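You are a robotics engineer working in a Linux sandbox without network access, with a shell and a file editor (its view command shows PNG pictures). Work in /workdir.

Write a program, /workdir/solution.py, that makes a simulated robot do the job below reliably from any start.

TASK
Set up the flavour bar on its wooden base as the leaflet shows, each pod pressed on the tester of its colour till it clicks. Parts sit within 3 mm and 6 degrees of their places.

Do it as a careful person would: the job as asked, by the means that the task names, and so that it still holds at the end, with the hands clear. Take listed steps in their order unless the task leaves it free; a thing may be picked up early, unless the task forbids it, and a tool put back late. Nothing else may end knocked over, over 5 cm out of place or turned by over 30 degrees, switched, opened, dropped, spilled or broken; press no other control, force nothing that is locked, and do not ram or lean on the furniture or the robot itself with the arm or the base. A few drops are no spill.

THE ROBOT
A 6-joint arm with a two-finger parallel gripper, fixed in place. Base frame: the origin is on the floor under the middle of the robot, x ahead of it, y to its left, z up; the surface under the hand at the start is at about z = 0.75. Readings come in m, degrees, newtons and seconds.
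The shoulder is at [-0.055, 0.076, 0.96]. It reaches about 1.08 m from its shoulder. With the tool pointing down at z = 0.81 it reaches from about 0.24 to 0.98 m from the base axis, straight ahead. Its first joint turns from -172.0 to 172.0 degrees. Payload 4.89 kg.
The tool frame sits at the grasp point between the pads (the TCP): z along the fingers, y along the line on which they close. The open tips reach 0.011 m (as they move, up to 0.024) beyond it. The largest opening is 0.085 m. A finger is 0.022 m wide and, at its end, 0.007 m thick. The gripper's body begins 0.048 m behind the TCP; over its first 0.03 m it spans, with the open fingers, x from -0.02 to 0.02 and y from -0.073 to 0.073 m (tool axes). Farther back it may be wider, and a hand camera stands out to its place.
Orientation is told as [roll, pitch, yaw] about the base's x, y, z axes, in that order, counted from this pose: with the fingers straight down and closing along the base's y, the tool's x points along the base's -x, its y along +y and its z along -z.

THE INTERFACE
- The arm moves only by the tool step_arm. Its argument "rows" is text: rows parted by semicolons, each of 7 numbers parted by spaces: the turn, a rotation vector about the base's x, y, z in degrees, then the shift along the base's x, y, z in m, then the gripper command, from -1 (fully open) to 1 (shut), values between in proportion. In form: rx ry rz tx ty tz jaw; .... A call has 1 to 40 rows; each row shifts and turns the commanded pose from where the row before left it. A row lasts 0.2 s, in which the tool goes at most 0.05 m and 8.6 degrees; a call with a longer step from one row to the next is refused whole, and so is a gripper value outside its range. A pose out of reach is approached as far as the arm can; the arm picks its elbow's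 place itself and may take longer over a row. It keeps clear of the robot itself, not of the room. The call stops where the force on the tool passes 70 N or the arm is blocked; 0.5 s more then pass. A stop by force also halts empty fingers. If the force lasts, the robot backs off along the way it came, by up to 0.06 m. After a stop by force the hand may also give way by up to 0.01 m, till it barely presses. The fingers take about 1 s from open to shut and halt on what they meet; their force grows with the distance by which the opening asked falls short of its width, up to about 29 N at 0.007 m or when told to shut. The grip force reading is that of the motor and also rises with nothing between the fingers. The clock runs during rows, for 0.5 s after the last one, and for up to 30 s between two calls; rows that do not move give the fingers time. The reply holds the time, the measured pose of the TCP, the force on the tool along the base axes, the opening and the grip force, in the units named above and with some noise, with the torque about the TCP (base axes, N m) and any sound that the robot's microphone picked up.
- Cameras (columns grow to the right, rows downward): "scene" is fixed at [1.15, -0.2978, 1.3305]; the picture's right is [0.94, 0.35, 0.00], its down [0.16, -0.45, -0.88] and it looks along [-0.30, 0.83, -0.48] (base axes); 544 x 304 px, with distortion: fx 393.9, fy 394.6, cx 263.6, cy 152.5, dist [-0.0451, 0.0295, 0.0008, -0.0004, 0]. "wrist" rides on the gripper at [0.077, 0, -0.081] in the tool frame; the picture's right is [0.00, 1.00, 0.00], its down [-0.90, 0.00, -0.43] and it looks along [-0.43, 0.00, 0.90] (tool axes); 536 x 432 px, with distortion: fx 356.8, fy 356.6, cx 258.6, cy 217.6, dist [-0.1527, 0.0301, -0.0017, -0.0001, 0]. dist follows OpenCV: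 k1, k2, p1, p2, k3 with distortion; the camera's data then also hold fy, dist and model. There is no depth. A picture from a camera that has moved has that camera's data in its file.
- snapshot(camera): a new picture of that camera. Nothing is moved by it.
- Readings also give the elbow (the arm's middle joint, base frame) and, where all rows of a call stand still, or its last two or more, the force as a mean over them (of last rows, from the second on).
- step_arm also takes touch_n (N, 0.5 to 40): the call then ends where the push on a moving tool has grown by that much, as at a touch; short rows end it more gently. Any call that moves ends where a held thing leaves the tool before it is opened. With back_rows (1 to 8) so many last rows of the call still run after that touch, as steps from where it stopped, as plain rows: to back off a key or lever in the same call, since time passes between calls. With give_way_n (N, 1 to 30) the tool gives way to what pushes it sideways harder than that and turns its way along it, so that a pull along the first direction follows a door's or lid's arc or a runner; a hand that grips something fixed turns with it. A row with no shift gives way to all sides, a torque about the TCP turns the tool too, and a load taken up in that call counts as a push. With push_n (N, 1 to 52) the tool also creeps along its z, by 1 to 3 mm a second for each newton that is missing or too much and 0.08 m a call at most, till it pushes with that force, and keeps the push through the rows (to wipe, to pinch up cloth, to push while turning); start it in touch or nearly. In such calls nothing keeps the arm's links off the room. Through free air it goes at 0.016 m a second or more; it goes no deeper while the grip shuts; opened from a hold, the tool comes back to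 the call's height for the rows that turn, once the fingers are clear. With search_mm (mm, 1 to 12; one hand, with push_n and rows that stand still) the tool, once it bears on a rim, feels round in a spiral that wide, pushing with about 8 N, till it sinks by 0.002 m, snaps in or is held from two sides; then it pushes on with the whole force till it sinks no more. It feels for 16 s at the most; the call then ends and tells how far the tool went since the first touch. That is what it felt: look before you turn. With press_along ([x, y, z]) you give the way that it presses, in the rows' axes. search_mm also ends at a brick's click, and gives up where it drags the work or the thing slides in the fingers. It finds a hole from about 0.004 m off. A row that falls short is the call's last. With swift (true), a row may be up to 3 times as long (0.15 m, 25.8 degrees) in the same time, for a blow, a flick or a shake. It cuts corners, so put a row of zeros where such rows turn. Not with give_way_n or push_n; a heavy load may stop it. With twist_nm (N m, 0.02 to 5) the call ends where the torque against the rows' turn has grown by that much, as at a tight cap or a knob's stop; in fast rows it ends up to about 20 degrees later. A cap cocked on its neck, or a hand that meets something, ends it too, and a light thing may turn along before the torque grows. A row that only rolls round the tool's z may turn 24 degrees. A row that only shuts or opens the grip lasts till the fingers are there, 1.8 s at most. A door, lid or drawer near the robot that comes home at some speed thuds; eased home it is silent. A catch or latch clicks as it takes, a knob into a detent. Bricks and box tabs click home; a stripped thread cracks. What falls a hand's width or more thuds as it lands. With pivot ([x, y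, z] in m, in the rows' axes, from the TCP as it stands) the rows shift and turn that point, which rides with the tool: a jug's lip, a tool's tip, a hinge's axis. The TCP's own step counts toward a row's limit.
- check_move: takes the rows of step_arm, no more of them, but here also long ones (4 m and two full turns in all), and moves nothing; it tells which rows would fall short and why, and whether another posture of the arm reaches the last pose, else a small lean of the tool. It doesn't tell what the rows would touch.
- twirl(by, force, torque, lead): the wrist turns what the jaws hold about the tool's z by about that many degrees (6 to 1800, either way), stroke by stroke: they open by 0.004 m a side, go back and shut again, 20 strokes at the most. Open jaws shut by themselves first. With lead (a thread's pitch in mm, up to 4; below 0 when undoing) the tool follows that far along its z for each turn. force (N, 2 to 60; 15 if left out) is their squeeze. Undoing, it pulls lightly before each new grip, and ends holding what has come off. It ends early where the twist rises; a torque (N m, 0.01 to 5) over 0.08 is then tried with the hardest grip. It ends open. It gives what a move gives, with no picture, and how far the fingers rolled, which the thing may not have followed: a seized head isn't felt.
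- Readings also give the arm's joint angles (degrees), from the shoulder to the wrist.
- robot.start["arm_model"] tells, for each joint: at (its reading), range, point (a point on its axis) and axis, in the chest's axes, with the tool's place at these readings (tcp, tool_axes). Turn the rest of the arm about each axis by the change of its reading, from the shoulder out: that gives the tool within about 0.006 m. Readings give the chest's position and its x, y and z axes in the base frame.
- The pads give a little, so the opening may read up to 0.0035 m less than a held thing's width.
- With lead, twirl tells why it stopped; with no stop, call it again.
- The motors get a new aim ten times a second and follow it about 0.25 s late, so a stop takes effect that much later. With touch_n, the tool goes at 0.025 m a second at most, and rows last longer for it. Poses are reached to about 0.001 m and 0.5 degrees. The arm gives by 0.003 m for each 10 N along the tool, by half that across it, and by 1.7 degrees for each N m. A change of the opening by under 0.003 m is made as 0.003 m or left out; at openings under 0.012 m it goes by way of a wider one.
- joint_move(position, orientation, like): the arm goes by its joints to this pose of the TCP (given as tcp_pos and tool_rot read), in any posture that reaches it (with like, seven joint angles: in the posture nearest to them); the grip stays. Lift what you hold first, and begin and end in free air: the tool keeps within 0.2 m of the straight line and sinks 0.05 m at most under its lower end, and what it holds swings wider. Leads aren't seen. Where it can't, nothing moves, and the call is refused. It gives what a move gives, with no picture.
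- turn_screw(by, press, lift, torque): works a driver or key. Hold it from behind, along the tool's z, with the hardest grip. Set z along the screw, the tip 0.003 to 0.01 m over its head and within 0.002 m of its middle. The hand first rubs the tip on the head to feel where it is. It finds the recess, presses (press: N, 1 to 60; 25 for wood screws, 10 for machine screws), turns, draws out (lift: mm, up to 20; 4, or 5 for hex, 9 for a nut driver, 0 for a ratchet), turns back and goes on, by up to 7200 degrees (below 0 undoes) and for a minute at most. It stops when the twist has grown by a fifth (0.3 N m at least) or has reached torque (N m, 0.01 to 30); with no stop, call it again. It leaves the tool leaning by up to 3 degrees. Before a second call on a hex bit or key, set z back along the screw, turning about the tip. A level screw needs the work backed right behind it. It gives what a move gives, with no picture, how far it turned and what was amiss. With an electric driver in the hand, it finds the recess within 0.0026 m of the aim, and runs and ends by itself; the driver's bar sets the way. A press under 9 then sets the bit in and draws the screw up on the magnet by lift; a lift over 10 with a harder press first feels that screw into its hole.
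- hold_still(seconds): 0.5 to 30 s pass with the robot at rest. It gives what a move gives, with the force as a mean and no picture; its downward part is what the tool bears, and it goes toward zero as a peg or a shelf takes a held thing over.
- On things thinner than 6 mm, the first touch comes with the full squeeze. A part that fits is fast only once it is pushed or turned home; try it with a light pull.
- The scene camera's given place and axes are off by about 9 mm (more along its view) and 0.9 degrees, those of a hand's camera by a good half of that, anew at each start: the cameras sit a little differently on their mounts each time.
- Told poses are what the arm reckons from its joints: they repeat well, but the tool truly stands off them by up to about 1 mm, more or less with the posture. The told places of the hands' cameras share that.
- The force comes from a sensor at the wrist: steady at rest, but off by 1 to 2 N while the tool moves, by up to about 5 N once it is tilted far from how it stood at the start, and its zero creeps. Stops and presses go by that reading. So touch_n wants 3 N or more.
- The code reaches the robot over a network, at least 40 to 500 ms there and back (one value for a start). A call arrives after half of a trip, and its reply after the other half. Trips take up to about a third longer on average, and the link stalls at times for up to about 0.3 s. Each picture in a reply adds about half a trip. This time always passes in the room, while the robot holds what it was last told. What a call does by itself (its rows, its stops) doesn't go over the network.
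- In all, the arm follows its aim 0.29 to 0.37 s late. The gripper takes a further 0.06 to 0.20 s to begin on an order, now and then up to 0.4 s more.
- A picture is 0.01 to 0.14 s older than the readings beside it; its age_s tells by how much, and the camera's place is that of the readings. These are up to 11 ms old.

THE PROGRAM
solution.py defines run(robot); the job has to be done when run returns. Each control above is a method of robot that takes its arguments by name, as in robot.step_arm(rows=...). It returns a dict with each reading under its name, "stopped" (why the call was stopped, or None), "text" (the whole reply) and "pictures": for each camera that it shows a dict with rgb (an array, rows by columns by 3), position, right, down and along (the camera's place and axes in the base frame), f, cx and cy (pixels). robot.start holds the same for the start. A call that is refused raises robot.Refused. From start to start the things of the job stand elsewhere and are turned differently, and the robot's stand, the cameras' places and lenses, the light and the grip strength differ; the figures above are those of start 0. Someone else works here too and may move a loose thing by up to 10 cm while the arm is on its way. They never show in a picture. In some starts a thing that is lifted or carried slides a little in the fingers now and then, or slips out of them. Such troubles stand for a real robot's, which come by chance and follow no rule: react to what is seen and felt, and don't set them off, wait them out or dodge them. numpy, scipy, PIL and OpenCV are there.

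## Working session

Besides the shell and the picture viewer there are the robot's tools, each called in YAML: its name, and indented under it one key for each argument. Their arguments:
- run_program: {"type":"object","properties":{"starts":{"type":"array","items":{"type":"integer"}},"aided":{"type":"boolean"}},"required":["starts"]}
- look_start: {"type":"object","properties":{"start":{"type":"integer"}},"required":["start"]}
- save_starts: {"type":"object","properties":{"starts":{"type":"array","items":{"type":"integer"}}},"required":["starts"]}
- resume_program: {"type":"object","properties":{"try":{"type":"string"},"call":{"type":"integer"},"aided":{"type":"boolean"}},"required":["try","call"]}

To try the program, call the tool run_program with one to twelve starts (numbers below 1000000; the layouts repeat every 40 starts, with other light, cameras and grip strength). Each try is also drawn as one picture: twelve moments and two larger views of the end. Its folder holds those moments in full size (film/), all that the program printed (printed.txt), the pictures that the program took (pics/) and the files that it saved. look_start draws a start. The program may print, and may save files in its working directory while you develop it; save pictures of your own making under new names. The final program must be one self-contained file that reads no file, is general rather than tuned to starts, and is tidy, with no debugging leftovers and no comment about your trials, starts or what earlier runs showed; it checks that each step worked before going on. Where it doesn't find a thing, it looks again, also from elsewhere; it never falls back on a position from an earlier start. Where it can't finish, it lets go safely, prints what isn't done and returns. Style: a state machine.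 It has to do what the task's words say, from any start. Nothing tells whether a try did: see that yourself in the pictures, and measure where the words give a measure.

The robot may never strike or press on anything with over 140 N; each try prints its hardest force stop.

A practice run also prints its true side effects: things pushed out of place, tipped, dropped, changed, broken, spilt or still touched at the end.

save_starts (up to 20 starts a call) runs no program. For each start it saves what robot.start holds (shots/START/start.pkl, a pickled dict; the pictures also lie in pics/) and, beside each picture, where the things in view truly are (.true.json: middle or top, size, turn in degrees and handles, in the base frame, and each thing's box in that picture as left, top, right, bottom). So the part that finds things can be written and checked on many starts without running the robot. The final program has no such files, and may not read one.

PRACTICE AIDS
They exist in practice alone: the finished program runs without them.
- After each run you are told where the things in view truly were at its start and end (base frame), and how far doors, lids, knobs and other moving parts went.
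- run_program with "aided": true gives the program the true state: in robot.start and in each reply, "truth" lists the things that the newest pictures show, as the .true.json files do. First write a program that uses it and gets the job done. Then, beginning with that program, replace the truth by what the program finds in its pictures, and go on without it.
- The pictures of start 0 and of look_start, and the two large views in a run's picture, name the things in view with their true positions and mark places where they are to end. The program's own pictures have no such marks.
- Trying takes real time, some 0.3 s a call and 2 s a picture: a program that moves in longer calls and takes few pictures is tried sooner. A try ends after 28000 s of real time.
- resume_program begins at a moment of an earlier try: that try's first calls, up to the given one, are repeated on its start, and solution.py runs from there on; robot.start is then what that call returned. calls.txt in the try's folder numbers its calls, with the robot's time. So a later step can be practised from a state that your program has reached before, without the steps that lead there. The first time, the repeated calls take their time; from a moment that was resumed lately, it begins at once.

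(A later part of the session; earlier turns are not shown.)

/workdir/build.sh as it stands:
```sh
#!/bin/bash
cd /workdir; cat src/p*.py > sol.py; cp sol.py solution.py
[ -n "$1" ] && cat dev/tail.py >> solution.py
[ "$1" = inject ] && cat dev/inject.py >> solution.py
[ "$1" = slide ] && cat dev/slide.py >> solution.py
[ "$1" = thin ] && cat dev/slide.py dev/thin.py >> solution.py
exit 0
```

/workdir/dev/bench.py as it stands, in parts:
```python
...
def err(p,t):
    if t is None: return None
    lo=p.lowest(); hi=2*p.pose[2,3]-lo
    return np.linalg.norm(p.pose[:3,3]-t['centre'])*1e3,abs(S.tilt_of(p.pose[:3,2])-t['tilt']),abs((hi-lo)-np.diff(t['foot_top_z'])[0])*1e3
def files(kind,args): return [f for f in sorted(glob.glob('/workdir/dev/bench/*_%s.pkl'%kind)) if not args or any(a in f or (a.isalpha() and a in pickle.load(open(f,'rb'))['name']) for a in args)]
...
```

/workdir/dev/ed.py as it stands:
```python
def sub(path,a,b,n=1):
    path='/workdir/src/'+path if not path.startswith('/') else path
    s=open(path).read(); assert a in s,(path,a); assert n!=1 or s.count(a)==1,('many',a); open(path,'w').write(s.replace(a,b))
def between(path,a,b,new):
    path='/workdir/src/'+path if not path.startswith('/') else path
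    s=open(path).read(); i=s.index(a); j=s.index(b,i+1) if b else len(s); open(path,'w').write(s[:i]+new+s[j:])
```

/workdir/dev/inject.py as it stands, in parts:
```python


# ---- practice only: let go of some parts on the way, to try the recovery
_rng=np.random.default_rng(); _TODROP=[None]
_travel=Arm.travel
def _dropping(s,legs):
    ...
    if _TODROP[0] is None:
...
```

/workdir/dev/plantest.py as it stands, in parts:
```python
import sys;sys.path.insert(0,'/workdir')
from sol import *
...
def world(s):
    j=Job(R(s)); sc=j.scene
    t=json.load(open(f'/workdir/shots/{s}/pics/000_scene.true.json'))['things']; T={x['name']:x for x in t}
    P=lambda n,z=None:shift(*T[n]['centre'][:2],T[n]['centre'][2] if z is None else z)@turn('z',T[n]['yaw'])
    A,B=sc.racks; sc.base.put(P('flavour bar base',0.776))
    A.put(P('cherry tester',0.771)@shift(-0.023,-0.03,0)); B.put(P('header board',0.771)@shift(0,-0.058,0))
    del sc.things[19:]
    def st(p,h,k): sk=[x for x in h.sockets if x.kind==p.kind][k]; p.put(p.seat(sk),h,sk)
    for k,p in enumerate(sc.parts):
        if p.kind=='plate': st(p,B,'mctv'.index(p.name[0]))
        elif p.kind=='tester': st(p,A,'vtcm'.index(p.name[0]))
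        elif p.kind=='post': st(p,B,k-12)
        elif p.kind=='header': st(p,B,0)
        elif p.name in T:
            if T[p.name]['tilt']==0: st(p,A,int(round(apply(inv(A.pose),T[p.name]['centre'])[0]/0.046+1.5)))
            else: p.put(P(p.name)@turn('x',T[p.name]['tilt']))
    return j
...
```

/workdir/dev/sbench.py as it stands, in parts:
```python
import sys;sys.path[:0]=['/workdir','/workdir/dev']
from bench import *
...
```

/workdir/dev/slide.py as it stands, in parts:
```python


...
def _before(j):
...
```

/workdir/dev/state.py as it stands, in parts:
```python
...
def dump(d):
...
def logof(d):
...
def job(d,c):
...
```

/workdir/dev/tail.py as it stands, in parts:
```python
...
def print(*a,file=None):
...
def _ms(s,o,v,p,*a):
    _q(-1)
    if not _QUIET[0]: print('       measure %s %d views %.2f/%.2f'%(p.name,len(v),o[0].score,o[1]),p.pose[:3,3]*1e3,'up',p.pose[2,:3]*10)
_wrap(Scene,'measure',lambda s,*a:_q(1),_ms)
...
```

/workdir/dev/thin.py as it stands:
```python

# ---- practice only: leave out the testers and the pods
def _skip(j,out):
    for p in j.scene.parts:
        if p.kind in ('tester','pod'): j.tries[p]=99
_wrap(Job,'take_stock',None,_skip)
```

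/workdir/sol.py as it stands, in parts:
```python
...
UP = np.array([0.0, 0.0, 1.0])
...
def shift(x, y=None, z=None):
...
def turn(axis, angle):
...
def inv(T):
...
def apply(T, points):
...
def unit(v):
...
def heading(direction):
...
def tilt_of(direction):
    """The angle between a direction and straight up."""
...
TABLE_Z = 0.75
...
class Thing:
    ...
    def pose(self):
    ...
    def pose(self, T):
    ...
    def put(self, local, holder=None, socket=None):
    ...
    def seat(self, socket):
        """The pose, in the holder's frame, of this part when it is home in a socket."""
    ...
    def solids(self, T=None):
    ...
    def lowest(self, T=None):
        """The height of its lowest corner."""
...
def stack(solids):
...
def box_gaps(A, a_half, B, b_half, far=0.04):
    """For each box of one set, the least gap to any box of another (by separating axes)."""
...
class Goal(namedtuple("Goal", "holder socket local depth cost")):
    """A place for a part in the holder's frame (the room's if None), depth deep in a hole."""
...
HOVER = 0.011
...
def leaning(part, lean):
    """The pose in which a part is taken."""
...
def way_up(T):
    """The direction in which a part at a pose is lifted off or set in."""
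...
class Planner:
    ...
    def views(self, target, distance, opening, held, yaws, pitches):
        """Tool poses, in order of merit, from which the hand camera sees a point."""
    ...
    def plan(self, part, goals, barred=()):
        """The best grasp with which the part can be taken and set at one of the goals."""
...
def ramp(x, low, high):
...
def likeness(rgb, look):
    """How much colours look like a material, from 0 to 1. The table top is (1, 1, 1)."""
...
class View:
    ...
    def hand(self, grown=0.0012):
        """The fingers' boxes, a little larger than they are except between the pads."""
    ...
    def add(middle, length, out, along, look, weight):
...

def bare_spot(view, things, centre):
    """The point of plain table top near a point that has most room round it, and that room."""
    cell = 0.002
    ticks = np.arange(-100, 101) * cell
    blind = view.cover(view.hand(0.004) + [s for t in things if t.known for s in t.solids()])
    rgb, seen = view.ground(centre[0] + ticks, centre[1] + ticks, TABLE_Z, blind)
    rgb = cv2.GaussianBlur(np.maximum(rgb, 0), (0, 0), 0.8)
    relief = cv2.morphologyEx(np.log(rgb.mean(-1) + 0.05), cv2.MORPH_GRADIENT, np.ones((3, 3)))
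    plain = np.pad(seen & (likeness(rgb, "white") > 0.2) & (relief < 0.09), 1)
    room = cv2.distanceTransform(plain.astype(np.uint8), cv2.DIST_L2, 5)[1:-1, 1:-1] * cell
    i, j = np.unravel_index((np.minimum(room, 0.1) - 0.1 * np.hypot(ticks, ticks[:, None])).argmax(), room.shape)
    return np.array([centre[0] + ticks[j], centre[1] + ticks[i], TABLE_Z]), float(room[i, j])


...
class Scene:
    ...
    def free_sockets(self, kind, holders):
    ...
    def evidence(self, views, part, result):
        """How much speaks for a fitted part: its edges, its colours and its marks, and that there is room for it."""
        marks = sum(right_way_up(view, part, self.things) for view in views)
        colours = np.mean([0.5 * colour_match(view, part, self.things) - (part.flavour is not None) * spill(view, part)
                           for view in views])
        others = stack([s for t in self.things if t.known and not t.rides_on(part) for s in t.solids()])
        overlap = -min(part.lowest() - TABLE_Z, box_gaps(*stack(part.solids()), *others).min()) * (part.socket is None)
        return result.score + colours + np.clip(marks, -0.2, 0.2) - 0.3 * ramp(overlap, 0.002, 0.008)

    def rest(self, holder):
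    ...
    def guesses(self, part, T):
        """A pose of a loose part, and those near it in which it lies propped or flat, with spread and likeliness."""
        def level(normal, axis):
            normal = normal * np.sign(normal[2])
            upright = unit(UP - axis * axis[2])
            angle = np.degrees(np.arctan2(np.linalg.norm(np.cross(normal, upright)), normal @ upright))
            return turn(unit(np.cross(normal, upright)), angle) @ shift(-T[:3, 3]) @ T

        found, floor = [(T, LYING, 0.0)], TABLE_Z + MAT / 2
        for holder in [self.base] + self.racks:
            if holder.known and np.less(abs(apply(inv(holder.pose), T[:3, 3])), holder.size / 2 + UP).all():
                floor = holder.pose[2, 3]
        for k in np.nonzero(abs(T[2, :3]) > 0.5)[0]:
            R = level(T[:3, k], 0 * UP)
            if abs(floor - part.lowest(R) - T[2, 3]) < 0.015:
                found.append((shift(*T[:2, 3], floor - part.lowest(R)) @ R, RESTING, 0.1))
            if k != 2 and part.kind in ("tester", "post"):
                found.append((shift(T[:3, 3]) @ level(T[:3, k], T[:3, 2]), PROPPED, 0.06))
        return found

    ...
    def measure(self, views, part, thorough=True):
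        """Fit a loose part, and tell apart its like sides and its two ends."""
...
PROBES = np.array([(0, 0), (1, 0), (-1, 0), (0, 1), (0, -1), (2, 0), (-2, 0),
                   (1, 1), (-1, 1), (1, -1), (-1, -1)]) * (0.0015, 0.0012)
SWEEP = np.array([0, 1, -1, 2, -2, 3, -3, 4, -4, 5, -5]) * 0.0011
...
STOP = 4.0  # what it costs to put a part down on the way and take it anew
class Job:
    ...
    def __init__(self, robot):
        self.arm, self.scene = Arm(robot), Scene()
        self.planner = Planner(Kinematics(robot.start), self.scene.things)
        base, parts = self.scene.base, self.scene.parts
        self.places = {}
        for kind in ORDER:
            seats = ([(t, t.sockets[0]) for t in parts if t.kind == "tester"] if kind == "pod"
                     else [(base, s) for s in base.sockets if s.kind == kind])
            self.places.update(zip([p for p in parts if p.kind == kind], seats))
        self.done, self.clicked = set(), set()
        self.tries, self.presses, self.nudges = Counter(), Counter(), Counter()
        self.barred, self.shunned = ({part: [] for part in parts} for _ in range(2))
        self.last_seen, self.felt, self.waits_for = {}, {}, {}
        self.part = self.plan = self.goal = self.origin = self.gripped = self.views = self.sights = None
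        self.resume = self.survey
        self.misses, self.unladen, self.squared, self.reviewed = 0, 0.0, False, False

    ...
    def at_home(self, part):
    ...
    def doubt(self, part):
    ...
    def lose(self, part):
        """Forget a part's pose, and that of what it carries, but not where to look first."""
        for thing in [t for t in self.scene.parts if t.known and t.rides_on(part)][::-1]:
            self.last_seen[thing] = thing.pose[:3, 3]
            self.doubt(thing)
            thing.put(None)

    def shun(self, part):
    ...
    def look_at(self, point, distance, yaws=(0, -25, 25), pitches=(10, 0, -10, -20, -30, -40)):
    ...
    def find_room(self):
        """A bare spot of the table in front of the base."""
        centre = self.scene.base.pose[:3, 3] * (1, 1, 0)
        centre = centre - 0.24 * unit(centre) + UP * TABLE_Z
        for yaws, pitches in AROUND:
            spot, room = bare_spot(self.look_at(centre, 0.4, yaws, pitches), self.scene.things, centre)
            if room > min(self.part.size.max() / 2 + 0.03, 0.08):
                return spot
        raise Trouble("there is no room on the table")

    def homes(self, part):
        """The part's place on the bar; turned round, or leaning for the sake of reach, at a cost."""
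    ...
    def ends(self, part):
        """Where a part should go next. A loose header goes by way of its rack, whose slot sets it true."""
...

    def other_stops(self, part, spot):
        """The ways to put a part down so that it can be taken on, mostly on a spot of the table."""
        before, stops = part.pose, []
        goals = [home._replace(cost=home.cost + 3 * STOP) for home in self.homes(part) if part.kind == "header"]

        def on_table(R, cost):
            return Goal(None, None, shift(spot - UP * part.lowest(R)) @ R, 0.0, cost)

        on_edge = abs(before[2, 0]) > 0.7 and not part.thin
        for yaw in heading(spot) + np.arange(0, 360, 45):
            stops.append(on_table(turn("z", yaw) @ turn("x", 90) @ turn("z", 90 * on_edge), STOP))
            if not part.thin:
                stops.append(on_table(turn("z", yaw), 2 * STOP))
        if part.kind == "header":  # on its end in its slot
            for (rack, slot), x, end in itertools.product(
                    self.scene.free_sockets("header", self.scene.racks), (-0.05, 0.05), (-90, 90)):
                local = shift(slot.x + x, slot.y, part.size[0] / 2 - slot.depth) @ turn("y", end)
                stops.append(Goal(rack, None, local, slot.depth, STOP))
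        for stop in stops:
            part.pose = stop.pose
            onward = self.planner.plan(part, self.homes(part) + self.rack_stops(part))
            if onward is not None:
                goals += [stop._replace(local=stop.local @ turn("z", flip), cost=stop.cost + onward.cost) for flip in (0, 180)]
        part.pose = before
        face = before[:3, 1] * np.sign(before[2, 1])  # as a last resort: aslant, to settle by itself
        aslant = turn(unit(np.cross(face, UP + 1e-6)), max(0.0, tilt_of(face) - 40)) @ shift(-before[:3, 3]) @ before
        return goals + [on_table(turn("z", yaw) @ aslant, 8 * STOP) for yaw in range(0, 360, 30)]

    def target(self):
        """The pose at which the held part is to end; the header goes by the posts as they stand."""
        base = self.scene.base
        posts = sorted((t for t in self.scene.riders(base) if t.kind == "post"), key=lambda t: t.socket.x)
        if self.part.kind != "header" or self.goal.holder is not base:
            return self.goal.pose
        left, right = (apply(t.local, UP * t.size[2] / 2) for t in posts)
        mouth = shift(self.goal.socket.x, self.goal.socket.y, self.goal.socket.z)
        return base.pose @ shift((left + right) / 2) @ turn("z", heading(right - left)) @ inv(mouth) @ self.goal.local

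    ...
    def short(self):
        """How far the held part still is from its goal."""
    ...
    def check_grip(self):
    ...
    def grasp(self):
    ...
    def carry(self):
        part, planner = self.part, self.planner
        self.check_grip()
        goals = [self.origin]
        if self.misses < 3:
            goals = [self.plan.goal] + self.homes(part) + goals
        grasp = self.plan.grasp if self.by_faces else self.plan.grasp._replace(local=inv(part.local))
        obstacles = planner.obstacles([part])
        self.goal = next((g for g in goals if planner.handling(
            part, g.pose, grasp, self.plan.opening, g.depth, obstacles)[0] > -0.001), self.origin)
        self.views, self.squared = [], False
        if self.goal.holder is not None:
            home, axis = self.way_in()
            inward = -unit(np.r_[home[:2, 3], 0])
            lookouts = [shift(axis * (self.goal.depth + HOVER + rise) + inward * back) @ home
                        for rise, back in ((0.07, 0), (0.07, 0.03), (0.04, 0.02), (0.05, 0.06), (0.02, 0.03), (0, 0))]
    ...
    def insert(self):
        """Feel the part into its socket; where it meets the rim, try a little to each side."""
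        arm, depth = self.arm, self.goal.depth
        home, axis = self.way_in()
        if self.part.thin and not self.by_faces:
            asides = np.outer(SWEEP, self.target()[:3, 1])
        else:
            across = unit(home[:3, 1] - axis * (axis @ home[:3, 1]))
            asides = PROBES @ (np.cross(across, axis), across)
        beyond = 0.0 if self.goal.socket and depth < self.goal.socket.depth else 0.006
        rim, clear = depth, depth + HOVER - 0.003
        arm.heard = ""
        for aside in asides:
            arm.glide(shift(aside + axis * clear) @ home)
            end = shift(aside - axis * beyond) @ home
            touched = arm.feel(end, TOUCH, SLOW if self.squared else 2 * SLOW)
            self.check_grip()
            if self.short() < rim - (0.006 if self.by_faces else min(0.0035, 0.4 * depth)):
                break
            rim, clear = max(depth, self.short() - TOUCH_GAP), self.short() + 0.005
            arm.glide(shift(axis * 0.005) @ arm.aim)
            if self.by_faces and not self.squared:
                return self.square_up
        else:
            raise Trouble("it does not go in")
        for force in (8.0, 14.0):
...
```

```bash
cd /workdir; export OMP_NUM_THREADS=1; python - <<'E'
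import sys; sys.path.insert(0,'dev')
from ed import *
sub('p4_scene.py','''        overlap = -min(part.lowest() - TABLE_Z, box_gaps(*stack(part.solids()), *others).min()) * (part.socket is None)
        return result.score + colours + np.clip(marks, -0.2, 0.2) - 0.3 * ramp(overlap, 0.002, 0.008)
''','''        gap = min(part.lowest() - TABLE_Z, box_gaps(*stack(part.solids()), *others).min() + self.sunk(part, part.pose))
        return result.score + colours + np.clip(marks, -0.2, 0.2) - 0.3 * ramp(-gap, 0.002, 0.008) * (part.socket is None)

    def sunk(self, part, T):
        """How deep the header would be in its rack at a pose on its end over the slot; else 0."""
        for rack, slot in self.free_sockets(part.kind, self.racks) if part.kind == "header" else ():
            foot = apply(inv(rack.pose) @ T, (-np.sign(T[2, 0]) * part.size[0] / 2, 0, 0))
            if abs(T[2, 0]) > 0.95 and abs(foot[0] - slot.x) < slot.mouth[0] / 2 and abs(foot[1] - slot.y) < 0.012:
                return slot.depth
        return 0.0
''')
sub('p4_scene.py','''                floor = holder.pose[2, 3]
''','''                floor = holder.pose[2, 3] - self.sunk(part, T)
''')
between('p6_job.py','    def other_stops(self, part, spot):','    def target(self):','''    def priced(self, part, stops, goals):
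        """Those stops from which a loose part can be taken on to one of the goals, with the cost of that added."""
        before, found = part.pose, []
        for stop in stops:
            part.pose = stop.pose
            onward = self.planner.plan(part, goals)
            if onward is not None:
                found += [stop._replace(local=stop.local @ turn("z", flip), cost=stop.cost + onward.cost)
                          for flip in (0, 180)]
        part.pose = before
        return found

    def header_stops(self, header):
        """Where the header can go when held by its edges: on its end in its slot, or at worst to the posts."""
        stops = [Goal(rack, None, shift(slot.x + x, slot.y, header.size[0] / 2 - slot.depth) @ turn("y", end),
                      slot.depth, STOP)
                 for rack, slot in self.scene.free_sockets("header", self.scene.racks)
                 for x in (-0.05, 0.0, 0.05) for end in (-90, 90)]
        return (self.priced(header, stops, self.ends(header))
                + [home._replace(cost=home.cost + 5 * STOP) for home in self.homes(header)])

    def other_stops(self, part, spot):
        """The ways to put a part down so that it can be taken on, mostly on a spot of the table."""
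        def on_table(R, cost):
            return Goal(None, None, shift(spot - UP * part.lowest(R)) @ R, 0.0, cost)

        now, stops = part.pose, []
        on_edge = abs(now[2, 0]) > 0.7 and not part.thin
        for yaw in heading(spot) + np.arange(0, 360, 45):
            stops.append(on_table(turn("z", yaw) @ turn("x", 90) @ turn("z", 90 * on_edge), STOP))
            if not part.thin:
                stops.append(on_table(turn("z", yaw), 2 * STOP))
        if part.kind == "header":  # its slot takes it only if it is gripped true, as it is off the level table
            onward = self.header_stops(part)
            goals = [goal._replace(cost=goal.cost + 2 * STOP * (part not in self.laid)) for goal in onward]
        else:
            onward, goals = self.ends(part), []
        face = now[:3, 1] * np.sign(now[2, 1])  # as a last resort: aslant, to settle by itself
        aslant = turn(unit(np.cross(face, UP + 1e-6)), max(0.0, tilt_of(face) - 40)) @ shift(-now[:3, 3]) @ now
        goals += [on_table(turn("z", yaw) @ aslant, 12 * STOP) for yaw in range(0, 360, 30)]
        return goals + self.priced(part, stops, onward)

''')
sub('p6_job.py','self.done, self.clicked = set(), set()','self.done, self.clicked, self.laid = set(), set(), set()')
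sub('p6_job.py','''            self.doubt(thing)
            thing.put(None)''','''            self.doubt(thing)
            self.laid.discard(thing)
            thing.put(None)''')
sub('p6_job.py','''        self.check_grip()
        return self.release

    def insert''','''        self.check_grip()
        if self.goal is not self.origin:
            self.laid.add(self.part)
        return self.release

    def insert''')
sub('p6_job.py','''        if self.part.thin and not self.by_faces:
            asides = np.outer(SWEEP, self.target()[:3, 1])
        else:
            across = unit(home[:3, 1] - axis * (axis @ home[:3, 1]))
            asides = PROBES @ (np.cross(across, axis), across)
''','''        if self.part.thin and not self.by_faces:
            asides, entered = np.outer(SWEEP, self.target()[:3, 1]), 0.0075
        else:
            across = unit(home[:3, 1] - axis * (axis @ home[:3, 1]))
            asides = PROBES @ (np.cross(across, axis), across)
            entered = 0.006 if self.by_faces else min(0.0035, 0.4 * depth)
''')
sub('p6_job.py','if self.short() < rim - (0.006 if self.by_faces else min(0.0035, 0.4 * depth)):','if self.short() < rim - entered:')
sub('p6_job.py','''            spot, room = bare_spot(self.look_at(centre, 0.4, yaws, pitches), self.scene.things, centre)
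''','''            spot, room = bare_spot(self.look_at(centre, 0.4, yaws, pitches), self.scene.things, centre, self.part)
''')
sub('p3a_vision.py','''def bare_spot(view, things, centre):
    """The point of plain table top near a point that has most room round it, and that room."""''','''def bare_spot(view, things, centre, part):
    """The point of plain table top near a point that has most room round it for a part, and that room."""''')
sub('p3a_vision.py','''    plain = np.pad(seen & (likeness(rgb, "white") > 0.2) & (relief < 0.09), 1)
    room = cv2.distanceTransform(plain.astype(np.uint8), cv2.DIST_L2, 5)[1:-1, 1:-1] * cell
''','''    plain = seen & (likeness(rgb, "white") > 0.2) & (relief < 0.09)
    if part.known and part.holder is None and part.pose[2, 3] < TABLE_Z + part.size[1] / 2 + 0.002:
        cells = np.stack(np.meshgrid(centre[0] + ticks, centre[1] + ticks, TABLE_Z), -1)[:, :, 0]
        plain |= (abs(apply(inv(part.pose), cells)) < part.size / 2 + 0.008).all(-1)  # where it lies itself
    room = cv2.distanceTransform(np.pad(plain, 1).astype(np.uint8), cv2.DIST_L2, 5)[1:-1, 1:-1] * cell
''')
E
./build.sh; cat > /tmp/a.py <<'E'
import sys; sys.path[:0]=['/workdir','/workdir/dev']
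from state import *
import sol as S,time
np.set_printoptions(suppress=True,precision=1,linewidth=200)
for run,calls in ((33,(705,662)),(38,(705,)),(10,(570,691,835)),(12,(618,635)),(27,()),(35,(668,690)),(17,(550,))):
    d='runs/028_start%d'%run; log=logof(d)
    for call in calls:
        c=next(c for c in dump(d) if c['call']>=call-2 and c['state']=='inspect'); j=job(d,c); p=j.part; V=views(j,d,c['call'],3); j.scene.hand.put(V[-1].tool)
        h=[x for v in V for x in v.truth if x['name']=='header board'][-1]
        r,e=j.scene.measure(V[:2],p); r,e=j.scene.measure(V,p); lo=p.lowest()
        print(run,c['call'],'%.2f/%.2f'%(r.score,e),'err',p.pose[:3,:3].T@(np.array(h['centre'])-p.pose[:3,3])*1e3,'tilt %.1f/%d'%(S.tilt_of(p.pose[:3,2]),h['tilt']),'z',np.array([lo,2*p.pose[2,3]-lo])*1e3,h['foot_top_z'],flush=True)
E
cat > /tmp/b.py <<'E'
import sys; sys.path[:0]=['/workdir','/workdir/dev']
from plantest import *
for s in map(int,sys.argv[1:]):
    j=world(s); sc=j.scene; t0=time.time()
    for p in sc.parts[:-1]: h,sk=j.places[p]; p.put(p.seat(sk),h,sk)
    p=j.part=sc.parts[-1]; c=sc.base.pose[:3,3]*(1,1,0); spot=c-0.24*unit(c)+UP*TABLE_Z
    p.put(shift(spot+UP*0.0019)@turn('z',20)@turn('x',90)); out=[]
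    for n in range(6):
        r=j.planner.plan(p,j.ends(p)) or (p.socket is None and j.planner.plan(p,j.other_stops(p,spot)))
        if not r: out.append('FAIL'); break
        g=r.goal; T=leaning(p,r.grasp.lean); tool=T@r.grasp.local; d=p.socket.depth if p.socket else 0; G=g.pose
        a=shift(UP*(d+0.03))@tool; sc.hand.put(a); p.put(inv(r.grasp.local),sc.hand)
        path=j.planner.path(a,shift(way_up(G)*(g.depth+HOVER))@G@r.grasp.local,r.grasp.width,p)
        p.put(*((g.local,g.holder,g.socket) if g.socket else (G,)))
        if not g.depth: j.laid.add(p)
        out.append('%s%d/%d(%.0f)%s'%('H' if j.at_home(p) else 'R' if g.socket else 'E' if g.depth else 'T',tilt_of(-tool[:3,2]),tilt_of(-(G@r.grasp.local)[:3,2]),r.cost,'NOPATH' if path is None else ''))
        if j.at_home(p): break
    print(s,'%.0fs'%(time.time()-t0),*out,flush=True)
E
(python /tmp/a.py > /tmp/a.txt 2>&1 & timeout 500 python /tmp/b.py 10 12 27 35 17 0 8 21 25 31 36 39 > /tmp/b.txt 2>&1; wait); cat /tmp/a.txt /tmp/b.txt
```

```text
33 705 0.31/0.96 err [ 72.2 -66.1   1.4] tilt 91.9/90 z [750.3 922.2] [0.754, 0.776]
33 662 0.76/1.45 err [-0.1 -0.7 -0.4] tilt 91.3/90 z [749.  756.4] [0.75, 0.754]
38 705 0.89/1.58 err [ 1.3 -0.7 -1.8] tilt 90.2/90 z [759.3 929.5] [0.758, 0.928]
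10 570 0.76/1.36 err [-1.   0.7 -0.6] tilt 87.4/88 z [752.6 777.7] [0.753, 0.778]
10 830 0.69/1.33 err [-0.1 10.5 -2.7] tilt 89.2/88 z [750.6 758.5] [0.753, 0.778]
Traceback (most recent call last):
  File "/tmp/a.py", line 8, in <module>
    c=next(c for c in dump(d) if c['call']>=call-2 and c['state']=='inspect'); j=job(d,c); p=j.part; V=views(j,d,c['call'],3); j.scene.hand.put(V[-1].tool)
StopIteration
10 5s T0/0(22) E45/45(16) R54/35(7) H19/19(1)
12 4s T0/0(33) H0/90(27)
27 4s T0/0(33) H14/90(27)
35 5s T0/0(22) E45/45(16) R54/35(7) H14/14(1)
17 7s T4/4(23) E45/45(16) R44/45(8) H0/0(0)
0 8s T0/0(39) H4/87(33)
8 18s T0/0(50) T0/0(50) T0/0(50) T0/0(50) T0/0(50) T0/0(50)
21 14s T0/0(50) T0/0(50) T0/0(50) T0/0(50) T0/0(50) T0/0(50)
25 4s T0/0(35) H4/90(29)
31 5s T0/0(35) H35/90(29)
36 5s T0/0(23) E45/45(17) R54/35(8) H10/10(4)
39 19s T0/0(50) T0/0(50) T0/0(50) T0/0(50) T0/0(50) T0/0(50)
```

```bash
cd /workdir; ls; wc -l src/*.py solution.py; cat build.sh; diff <(cat dev/sol_v029.py) solution.py | head -400
```

```text
build.sh
dev
pics
runs
shots
sol.py
solution.py
src
start0
v
   288 src/p1_model.py
   375 src/p2_plan.py
   462 src/p3a_vision.py
   246 src/p3x_finder.py
   260 src/p4_scene.py
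    81 src/p5_arm.py
   758 src/p6_job.py
  2470 solution.py
  4940 total
#!/bin/bash
cd /workdir; cat src/p*.py > sol.py; cp sol.py solution.py
[ -n "$1" ] && cat dev/tail.py >> solution.py
[ "$1" = inject ] && cat dev/inject.py >> solution.py
[ "$1" = slide ] && cat dev/slide.py >> solution.py
[ "$1" = thin ] && cat dev/slide.py dev/thin.py >> solution.py
exit 0
267d266
<         spare = np.min([self.upper + self.fore - d, d - 0.25, 0.2 * (0.83 + sideways), 0.2 * (0.96 - sideways)], 0)
272a272,274
>         ahead = np.cross(elbow - self.shoulder, left)[:, 2]  # leaning far back, the arm would meet the body
>         spare = np.min([self.upper + self.fore - d, d - 0.25, ahead + 0.42 * self.upper,
>                         0.2 * (0.83 + sideways), 0.2 * (0.96 - sideways)], 0)
667c669,670
< MARKS = {"plate": (1, 0.009), "tester": (1, 0.006), "post": (0, 0.058), "header": (1, -0.0235)}  # face, height
---
> MARKS = {"plate": (1, 0.009), "tester": (1, 0.006), "post": (0, 0.058), "header": (1, -0.023)}  # face, height
> STRIPE_SIZE = (0.1495, 0.005)
821a825,829
>     if thing.kind == "header" and thing.socket is None and abs(unit(eye)[1]) > 0.25:
>         middle = np.array([0, np.sign(eye[1]) * thing.size[1] / 2, MARKS["header"][1]])
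>         for k, s in itertools.product((0, 1), (-1, 1)):
>             out, along = s * axes[2 * k], axes[2 - 2 * k]
>             add(middle + out * STRIPE_SIZE[k] / 2, STRIPE_SIZE[1 - k] - 0.003, out, along, "flavour", 1.0)
1101,1102c1109,1110
< def bare_spot(view, things, centre):
<     """The point of plain table top near a point that has most room round it, and that room."""
---
> def bare_spot(view, things, centre, part):
>     """The point of plain table top near a point that has most room round it for a part, and that room."""
1109,1110c1117,1121
<     plain = np.pad(seen & (likeness(rgb, "white") > 0.2) & (relief < 0.09), 1)
<     room = cv2.distanceTransform(plain.astype(np.uint8), cv2.DIST_L2, 5)[1:-1, 1:-1] * cell
---
>     plain = seen & (likeness(rgb, "white") > 0.2) & (relief < 0.09)
>     if part.known and part.holder is None and part.pose[2, 3] < TABLE_Z + part.size[1] / 2 + 0.002:
>         cells = np.stack(np.meshgrid(centre[0] + ticks, centre[1] + ticks, TABLE_Z), -1)[:, :, 0]
>         plain |= (abs(apply(inv(part.pose), cells)) < part.size / 2 + 0.008).all(-1)  # where it lies itself
>     room = cv2.distanceTransform(np.pad(plain, 1).astype(np.uint8), cv2.DIST_L2, 5)[1:-1, 1:-1] * cell
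1462,1463c1473,1482
<         overlap = -min(part.lowest() - TABLE_Z, box_gaps(*stack(part.solids()), *others).min()) * (part.socket is None)
<         return result.score + colours + np.clip(marks, -0.2, 0.2) - 0.3 * ramp(overlap, 0.002, 0.008)
---
>         gap = min(part.lowest() - TABLE_Z, box_gaps(*stack(part.solids()), *others).min() + self.sunk(part, part.pose))
>         return result.score + colours + np.clip(marks, -0.2, 0.2) - 0.3 * ramp(-gap, 0.002, 0.008) * (part.socket is None)
> 
>     def sunk(self, part, T):
>         """How deep the header would be in its rack at a pose on its end over the slot; else 0."""
>         for rack, slot in self.free_sockets(part.kind, self.racks) if part.kind == "header" else ():
>             foot = apply(inv(rack.pose) @ T, (-np.sign(T[2, 0]) * part.size[0] / 2, 0, 0))
>             if abs(T[2, 0]) > 0.95 and abs(foot[0] - slot.x) < slot.mouth[0] / 2 and abs(foot[1] - slot.y) < 0.012:
>                 return slot.depth
>         return 0.0
1537c1556
<                 floor = holder.pose[2, 3]
---
>                 floor = holder.pose[2, 3] - self.sunk(part, T)
1724c1743
<         self.done, self.clicked = set(), set()
---
>         self.done, self.clicked, self.laid = set(), set(), set()
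1761a1781
>             self.laid.discard(thing)
1812c1832
<             spot, room = bare_spot(self.look_at(centre, 0.4, yaws, pitches), self.scene.things, centre)
---
>             spot, room = bare_spot(self.look_at(centre, 0.4, yaws, pitches), self.scene.things, centre, self.part)
1842a1863,1883
>     def priced(self, part, stops, goals):
>         """Those stops from which a loose part can be taken on to one of the goals, with the cost of that added."""
>         before, found = part.pose, []
>         for stop in stops:
>             part.pose = stop.pose
>             onward = self.planner.plan(part, goals)
>             if onward is not None:
>                 found += [stop._replace(local=stop.local @ turn("z", flip), cost=stop.cost + onward.cost)
>                           for flip in (0, 180)]
>         part.pose = before
>         return found
> 
>     def header_stops(self, header):
>         """Where the header can go when held by its edges: on its end in its slot, or at worst to the posts."""
>         stops = [Goal(rack, None, shift(slot.x + x, slot.y, header.size[0] / 2 - slot.depth) @ turn("y", end),
>                       slot.depth, STOP)
>                  for rack, slot in self.scene.free_sockets("header", self.scene.racks)
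>                  for x in (-0.05, 0.0, 0.05) for end in (-90, 90)]
>         return (self.priced(header, stops, self.ends(header))
>                 + [home._replace(cost=home.cost + 5 * STOP) for home in self.homes(header)])
> 
1845,1847d1885
<         before, stops = part.pose, []
<         goals = [home._replace(cost=home.cost + 3 * STOP) for home in self.homes(part) if part.kind == "header"]
< 
1851c1889,1890
<         on_edge = abs(before[2, 0]) > 0.7 and not part.thin
---
>         now, stops = part.pose, []
>         on_edge = abs(now[2, 0]) > 0.7 and not part.thin
1856,1869c1895,1903
<         if part.kind == "header":  # on its end in its slot
<             for (rack, slot), x, end in itertools.product(
<                     self.scene.free_sockets("header", self.scene.racks), (-0.05, 0.05), (-90, 90)):
<                 local = shift(slot.x + x, slot.y, part.size[0] / 2 - slot.depth) @ turn("y", end)
<                 stops.append(Goal(rack, None, local, slot.depth, STOP))
<         for stop in stops:
<             part.pose = stop.pose
<             onward = self.planner.plan(part, self.homes(part) + self.rack_stops(part))
<             if onward is not None:
<                 goals += [stop._replace(local=stop.local @ turn("z", flip), cost=stop.cost + onward.cost) for flip in (0, 180)]
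<         part.pose = before
<         face = before[:3, 1] * np.sign(before[2, 1])  # as a last resort: aslant, to settle by itself
<         aslant = turn(unit(np.cross(face, UP + 1e-6)), max(0.0, tilt_of(face) - 40)) @ shift(-before[:3, 3]) @ before
<         return goals + [on_table(turn("z", yaw) @ aslant, 8 * STOP) for yaw in range(0, 360, 30)]
---
>         if part.kind == "header":  # its slot takes it only if it is gripped true, as it is off the level table
>             onward = self.header_stops(part)
>             goals = [goal._replace(cost=goal.cost + 2 * STOP * (part not in self.laid)) for goal in onward]
>         else:
>             onward, goals = self.ends(part), []
>         face = now[:3, 1] * np.sign(now[2, 1])  # as a last resort: aslant, to settle by itself
>         aslant = turn(unit(np.cross(face, UP + 1e-6)), max(0.0, tilt_of(face) - 40)) @ shift(-now[:3, 3]) @ now
>         goals += [on_table(turn("z", yaw) @ aslant, 12 * STOP) for yaw in range(0, 360, 30)]
>         return goals + self.priced(part, stops, onward)
2275a2310,2311
>         if self.goal is not self.origin:
>             self.laid.add(self.part)
2283c2319
<             asides = np.outer(SWEEP, self.target()[:3, 1])
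---
>             asides, entered = np.outer(SWEEP, self.target()[:3, 1]), 0.0075
2286a2323
>             entered = 0.006 if self.by_faces else min(0.0035, 0.4 * depth)
2295c2332
<             if self.short() < rim - (0.006 if self.by_faces else min(0.0035, 0.4 * depth)):
---
>             if self.short() < rim - entered:
```

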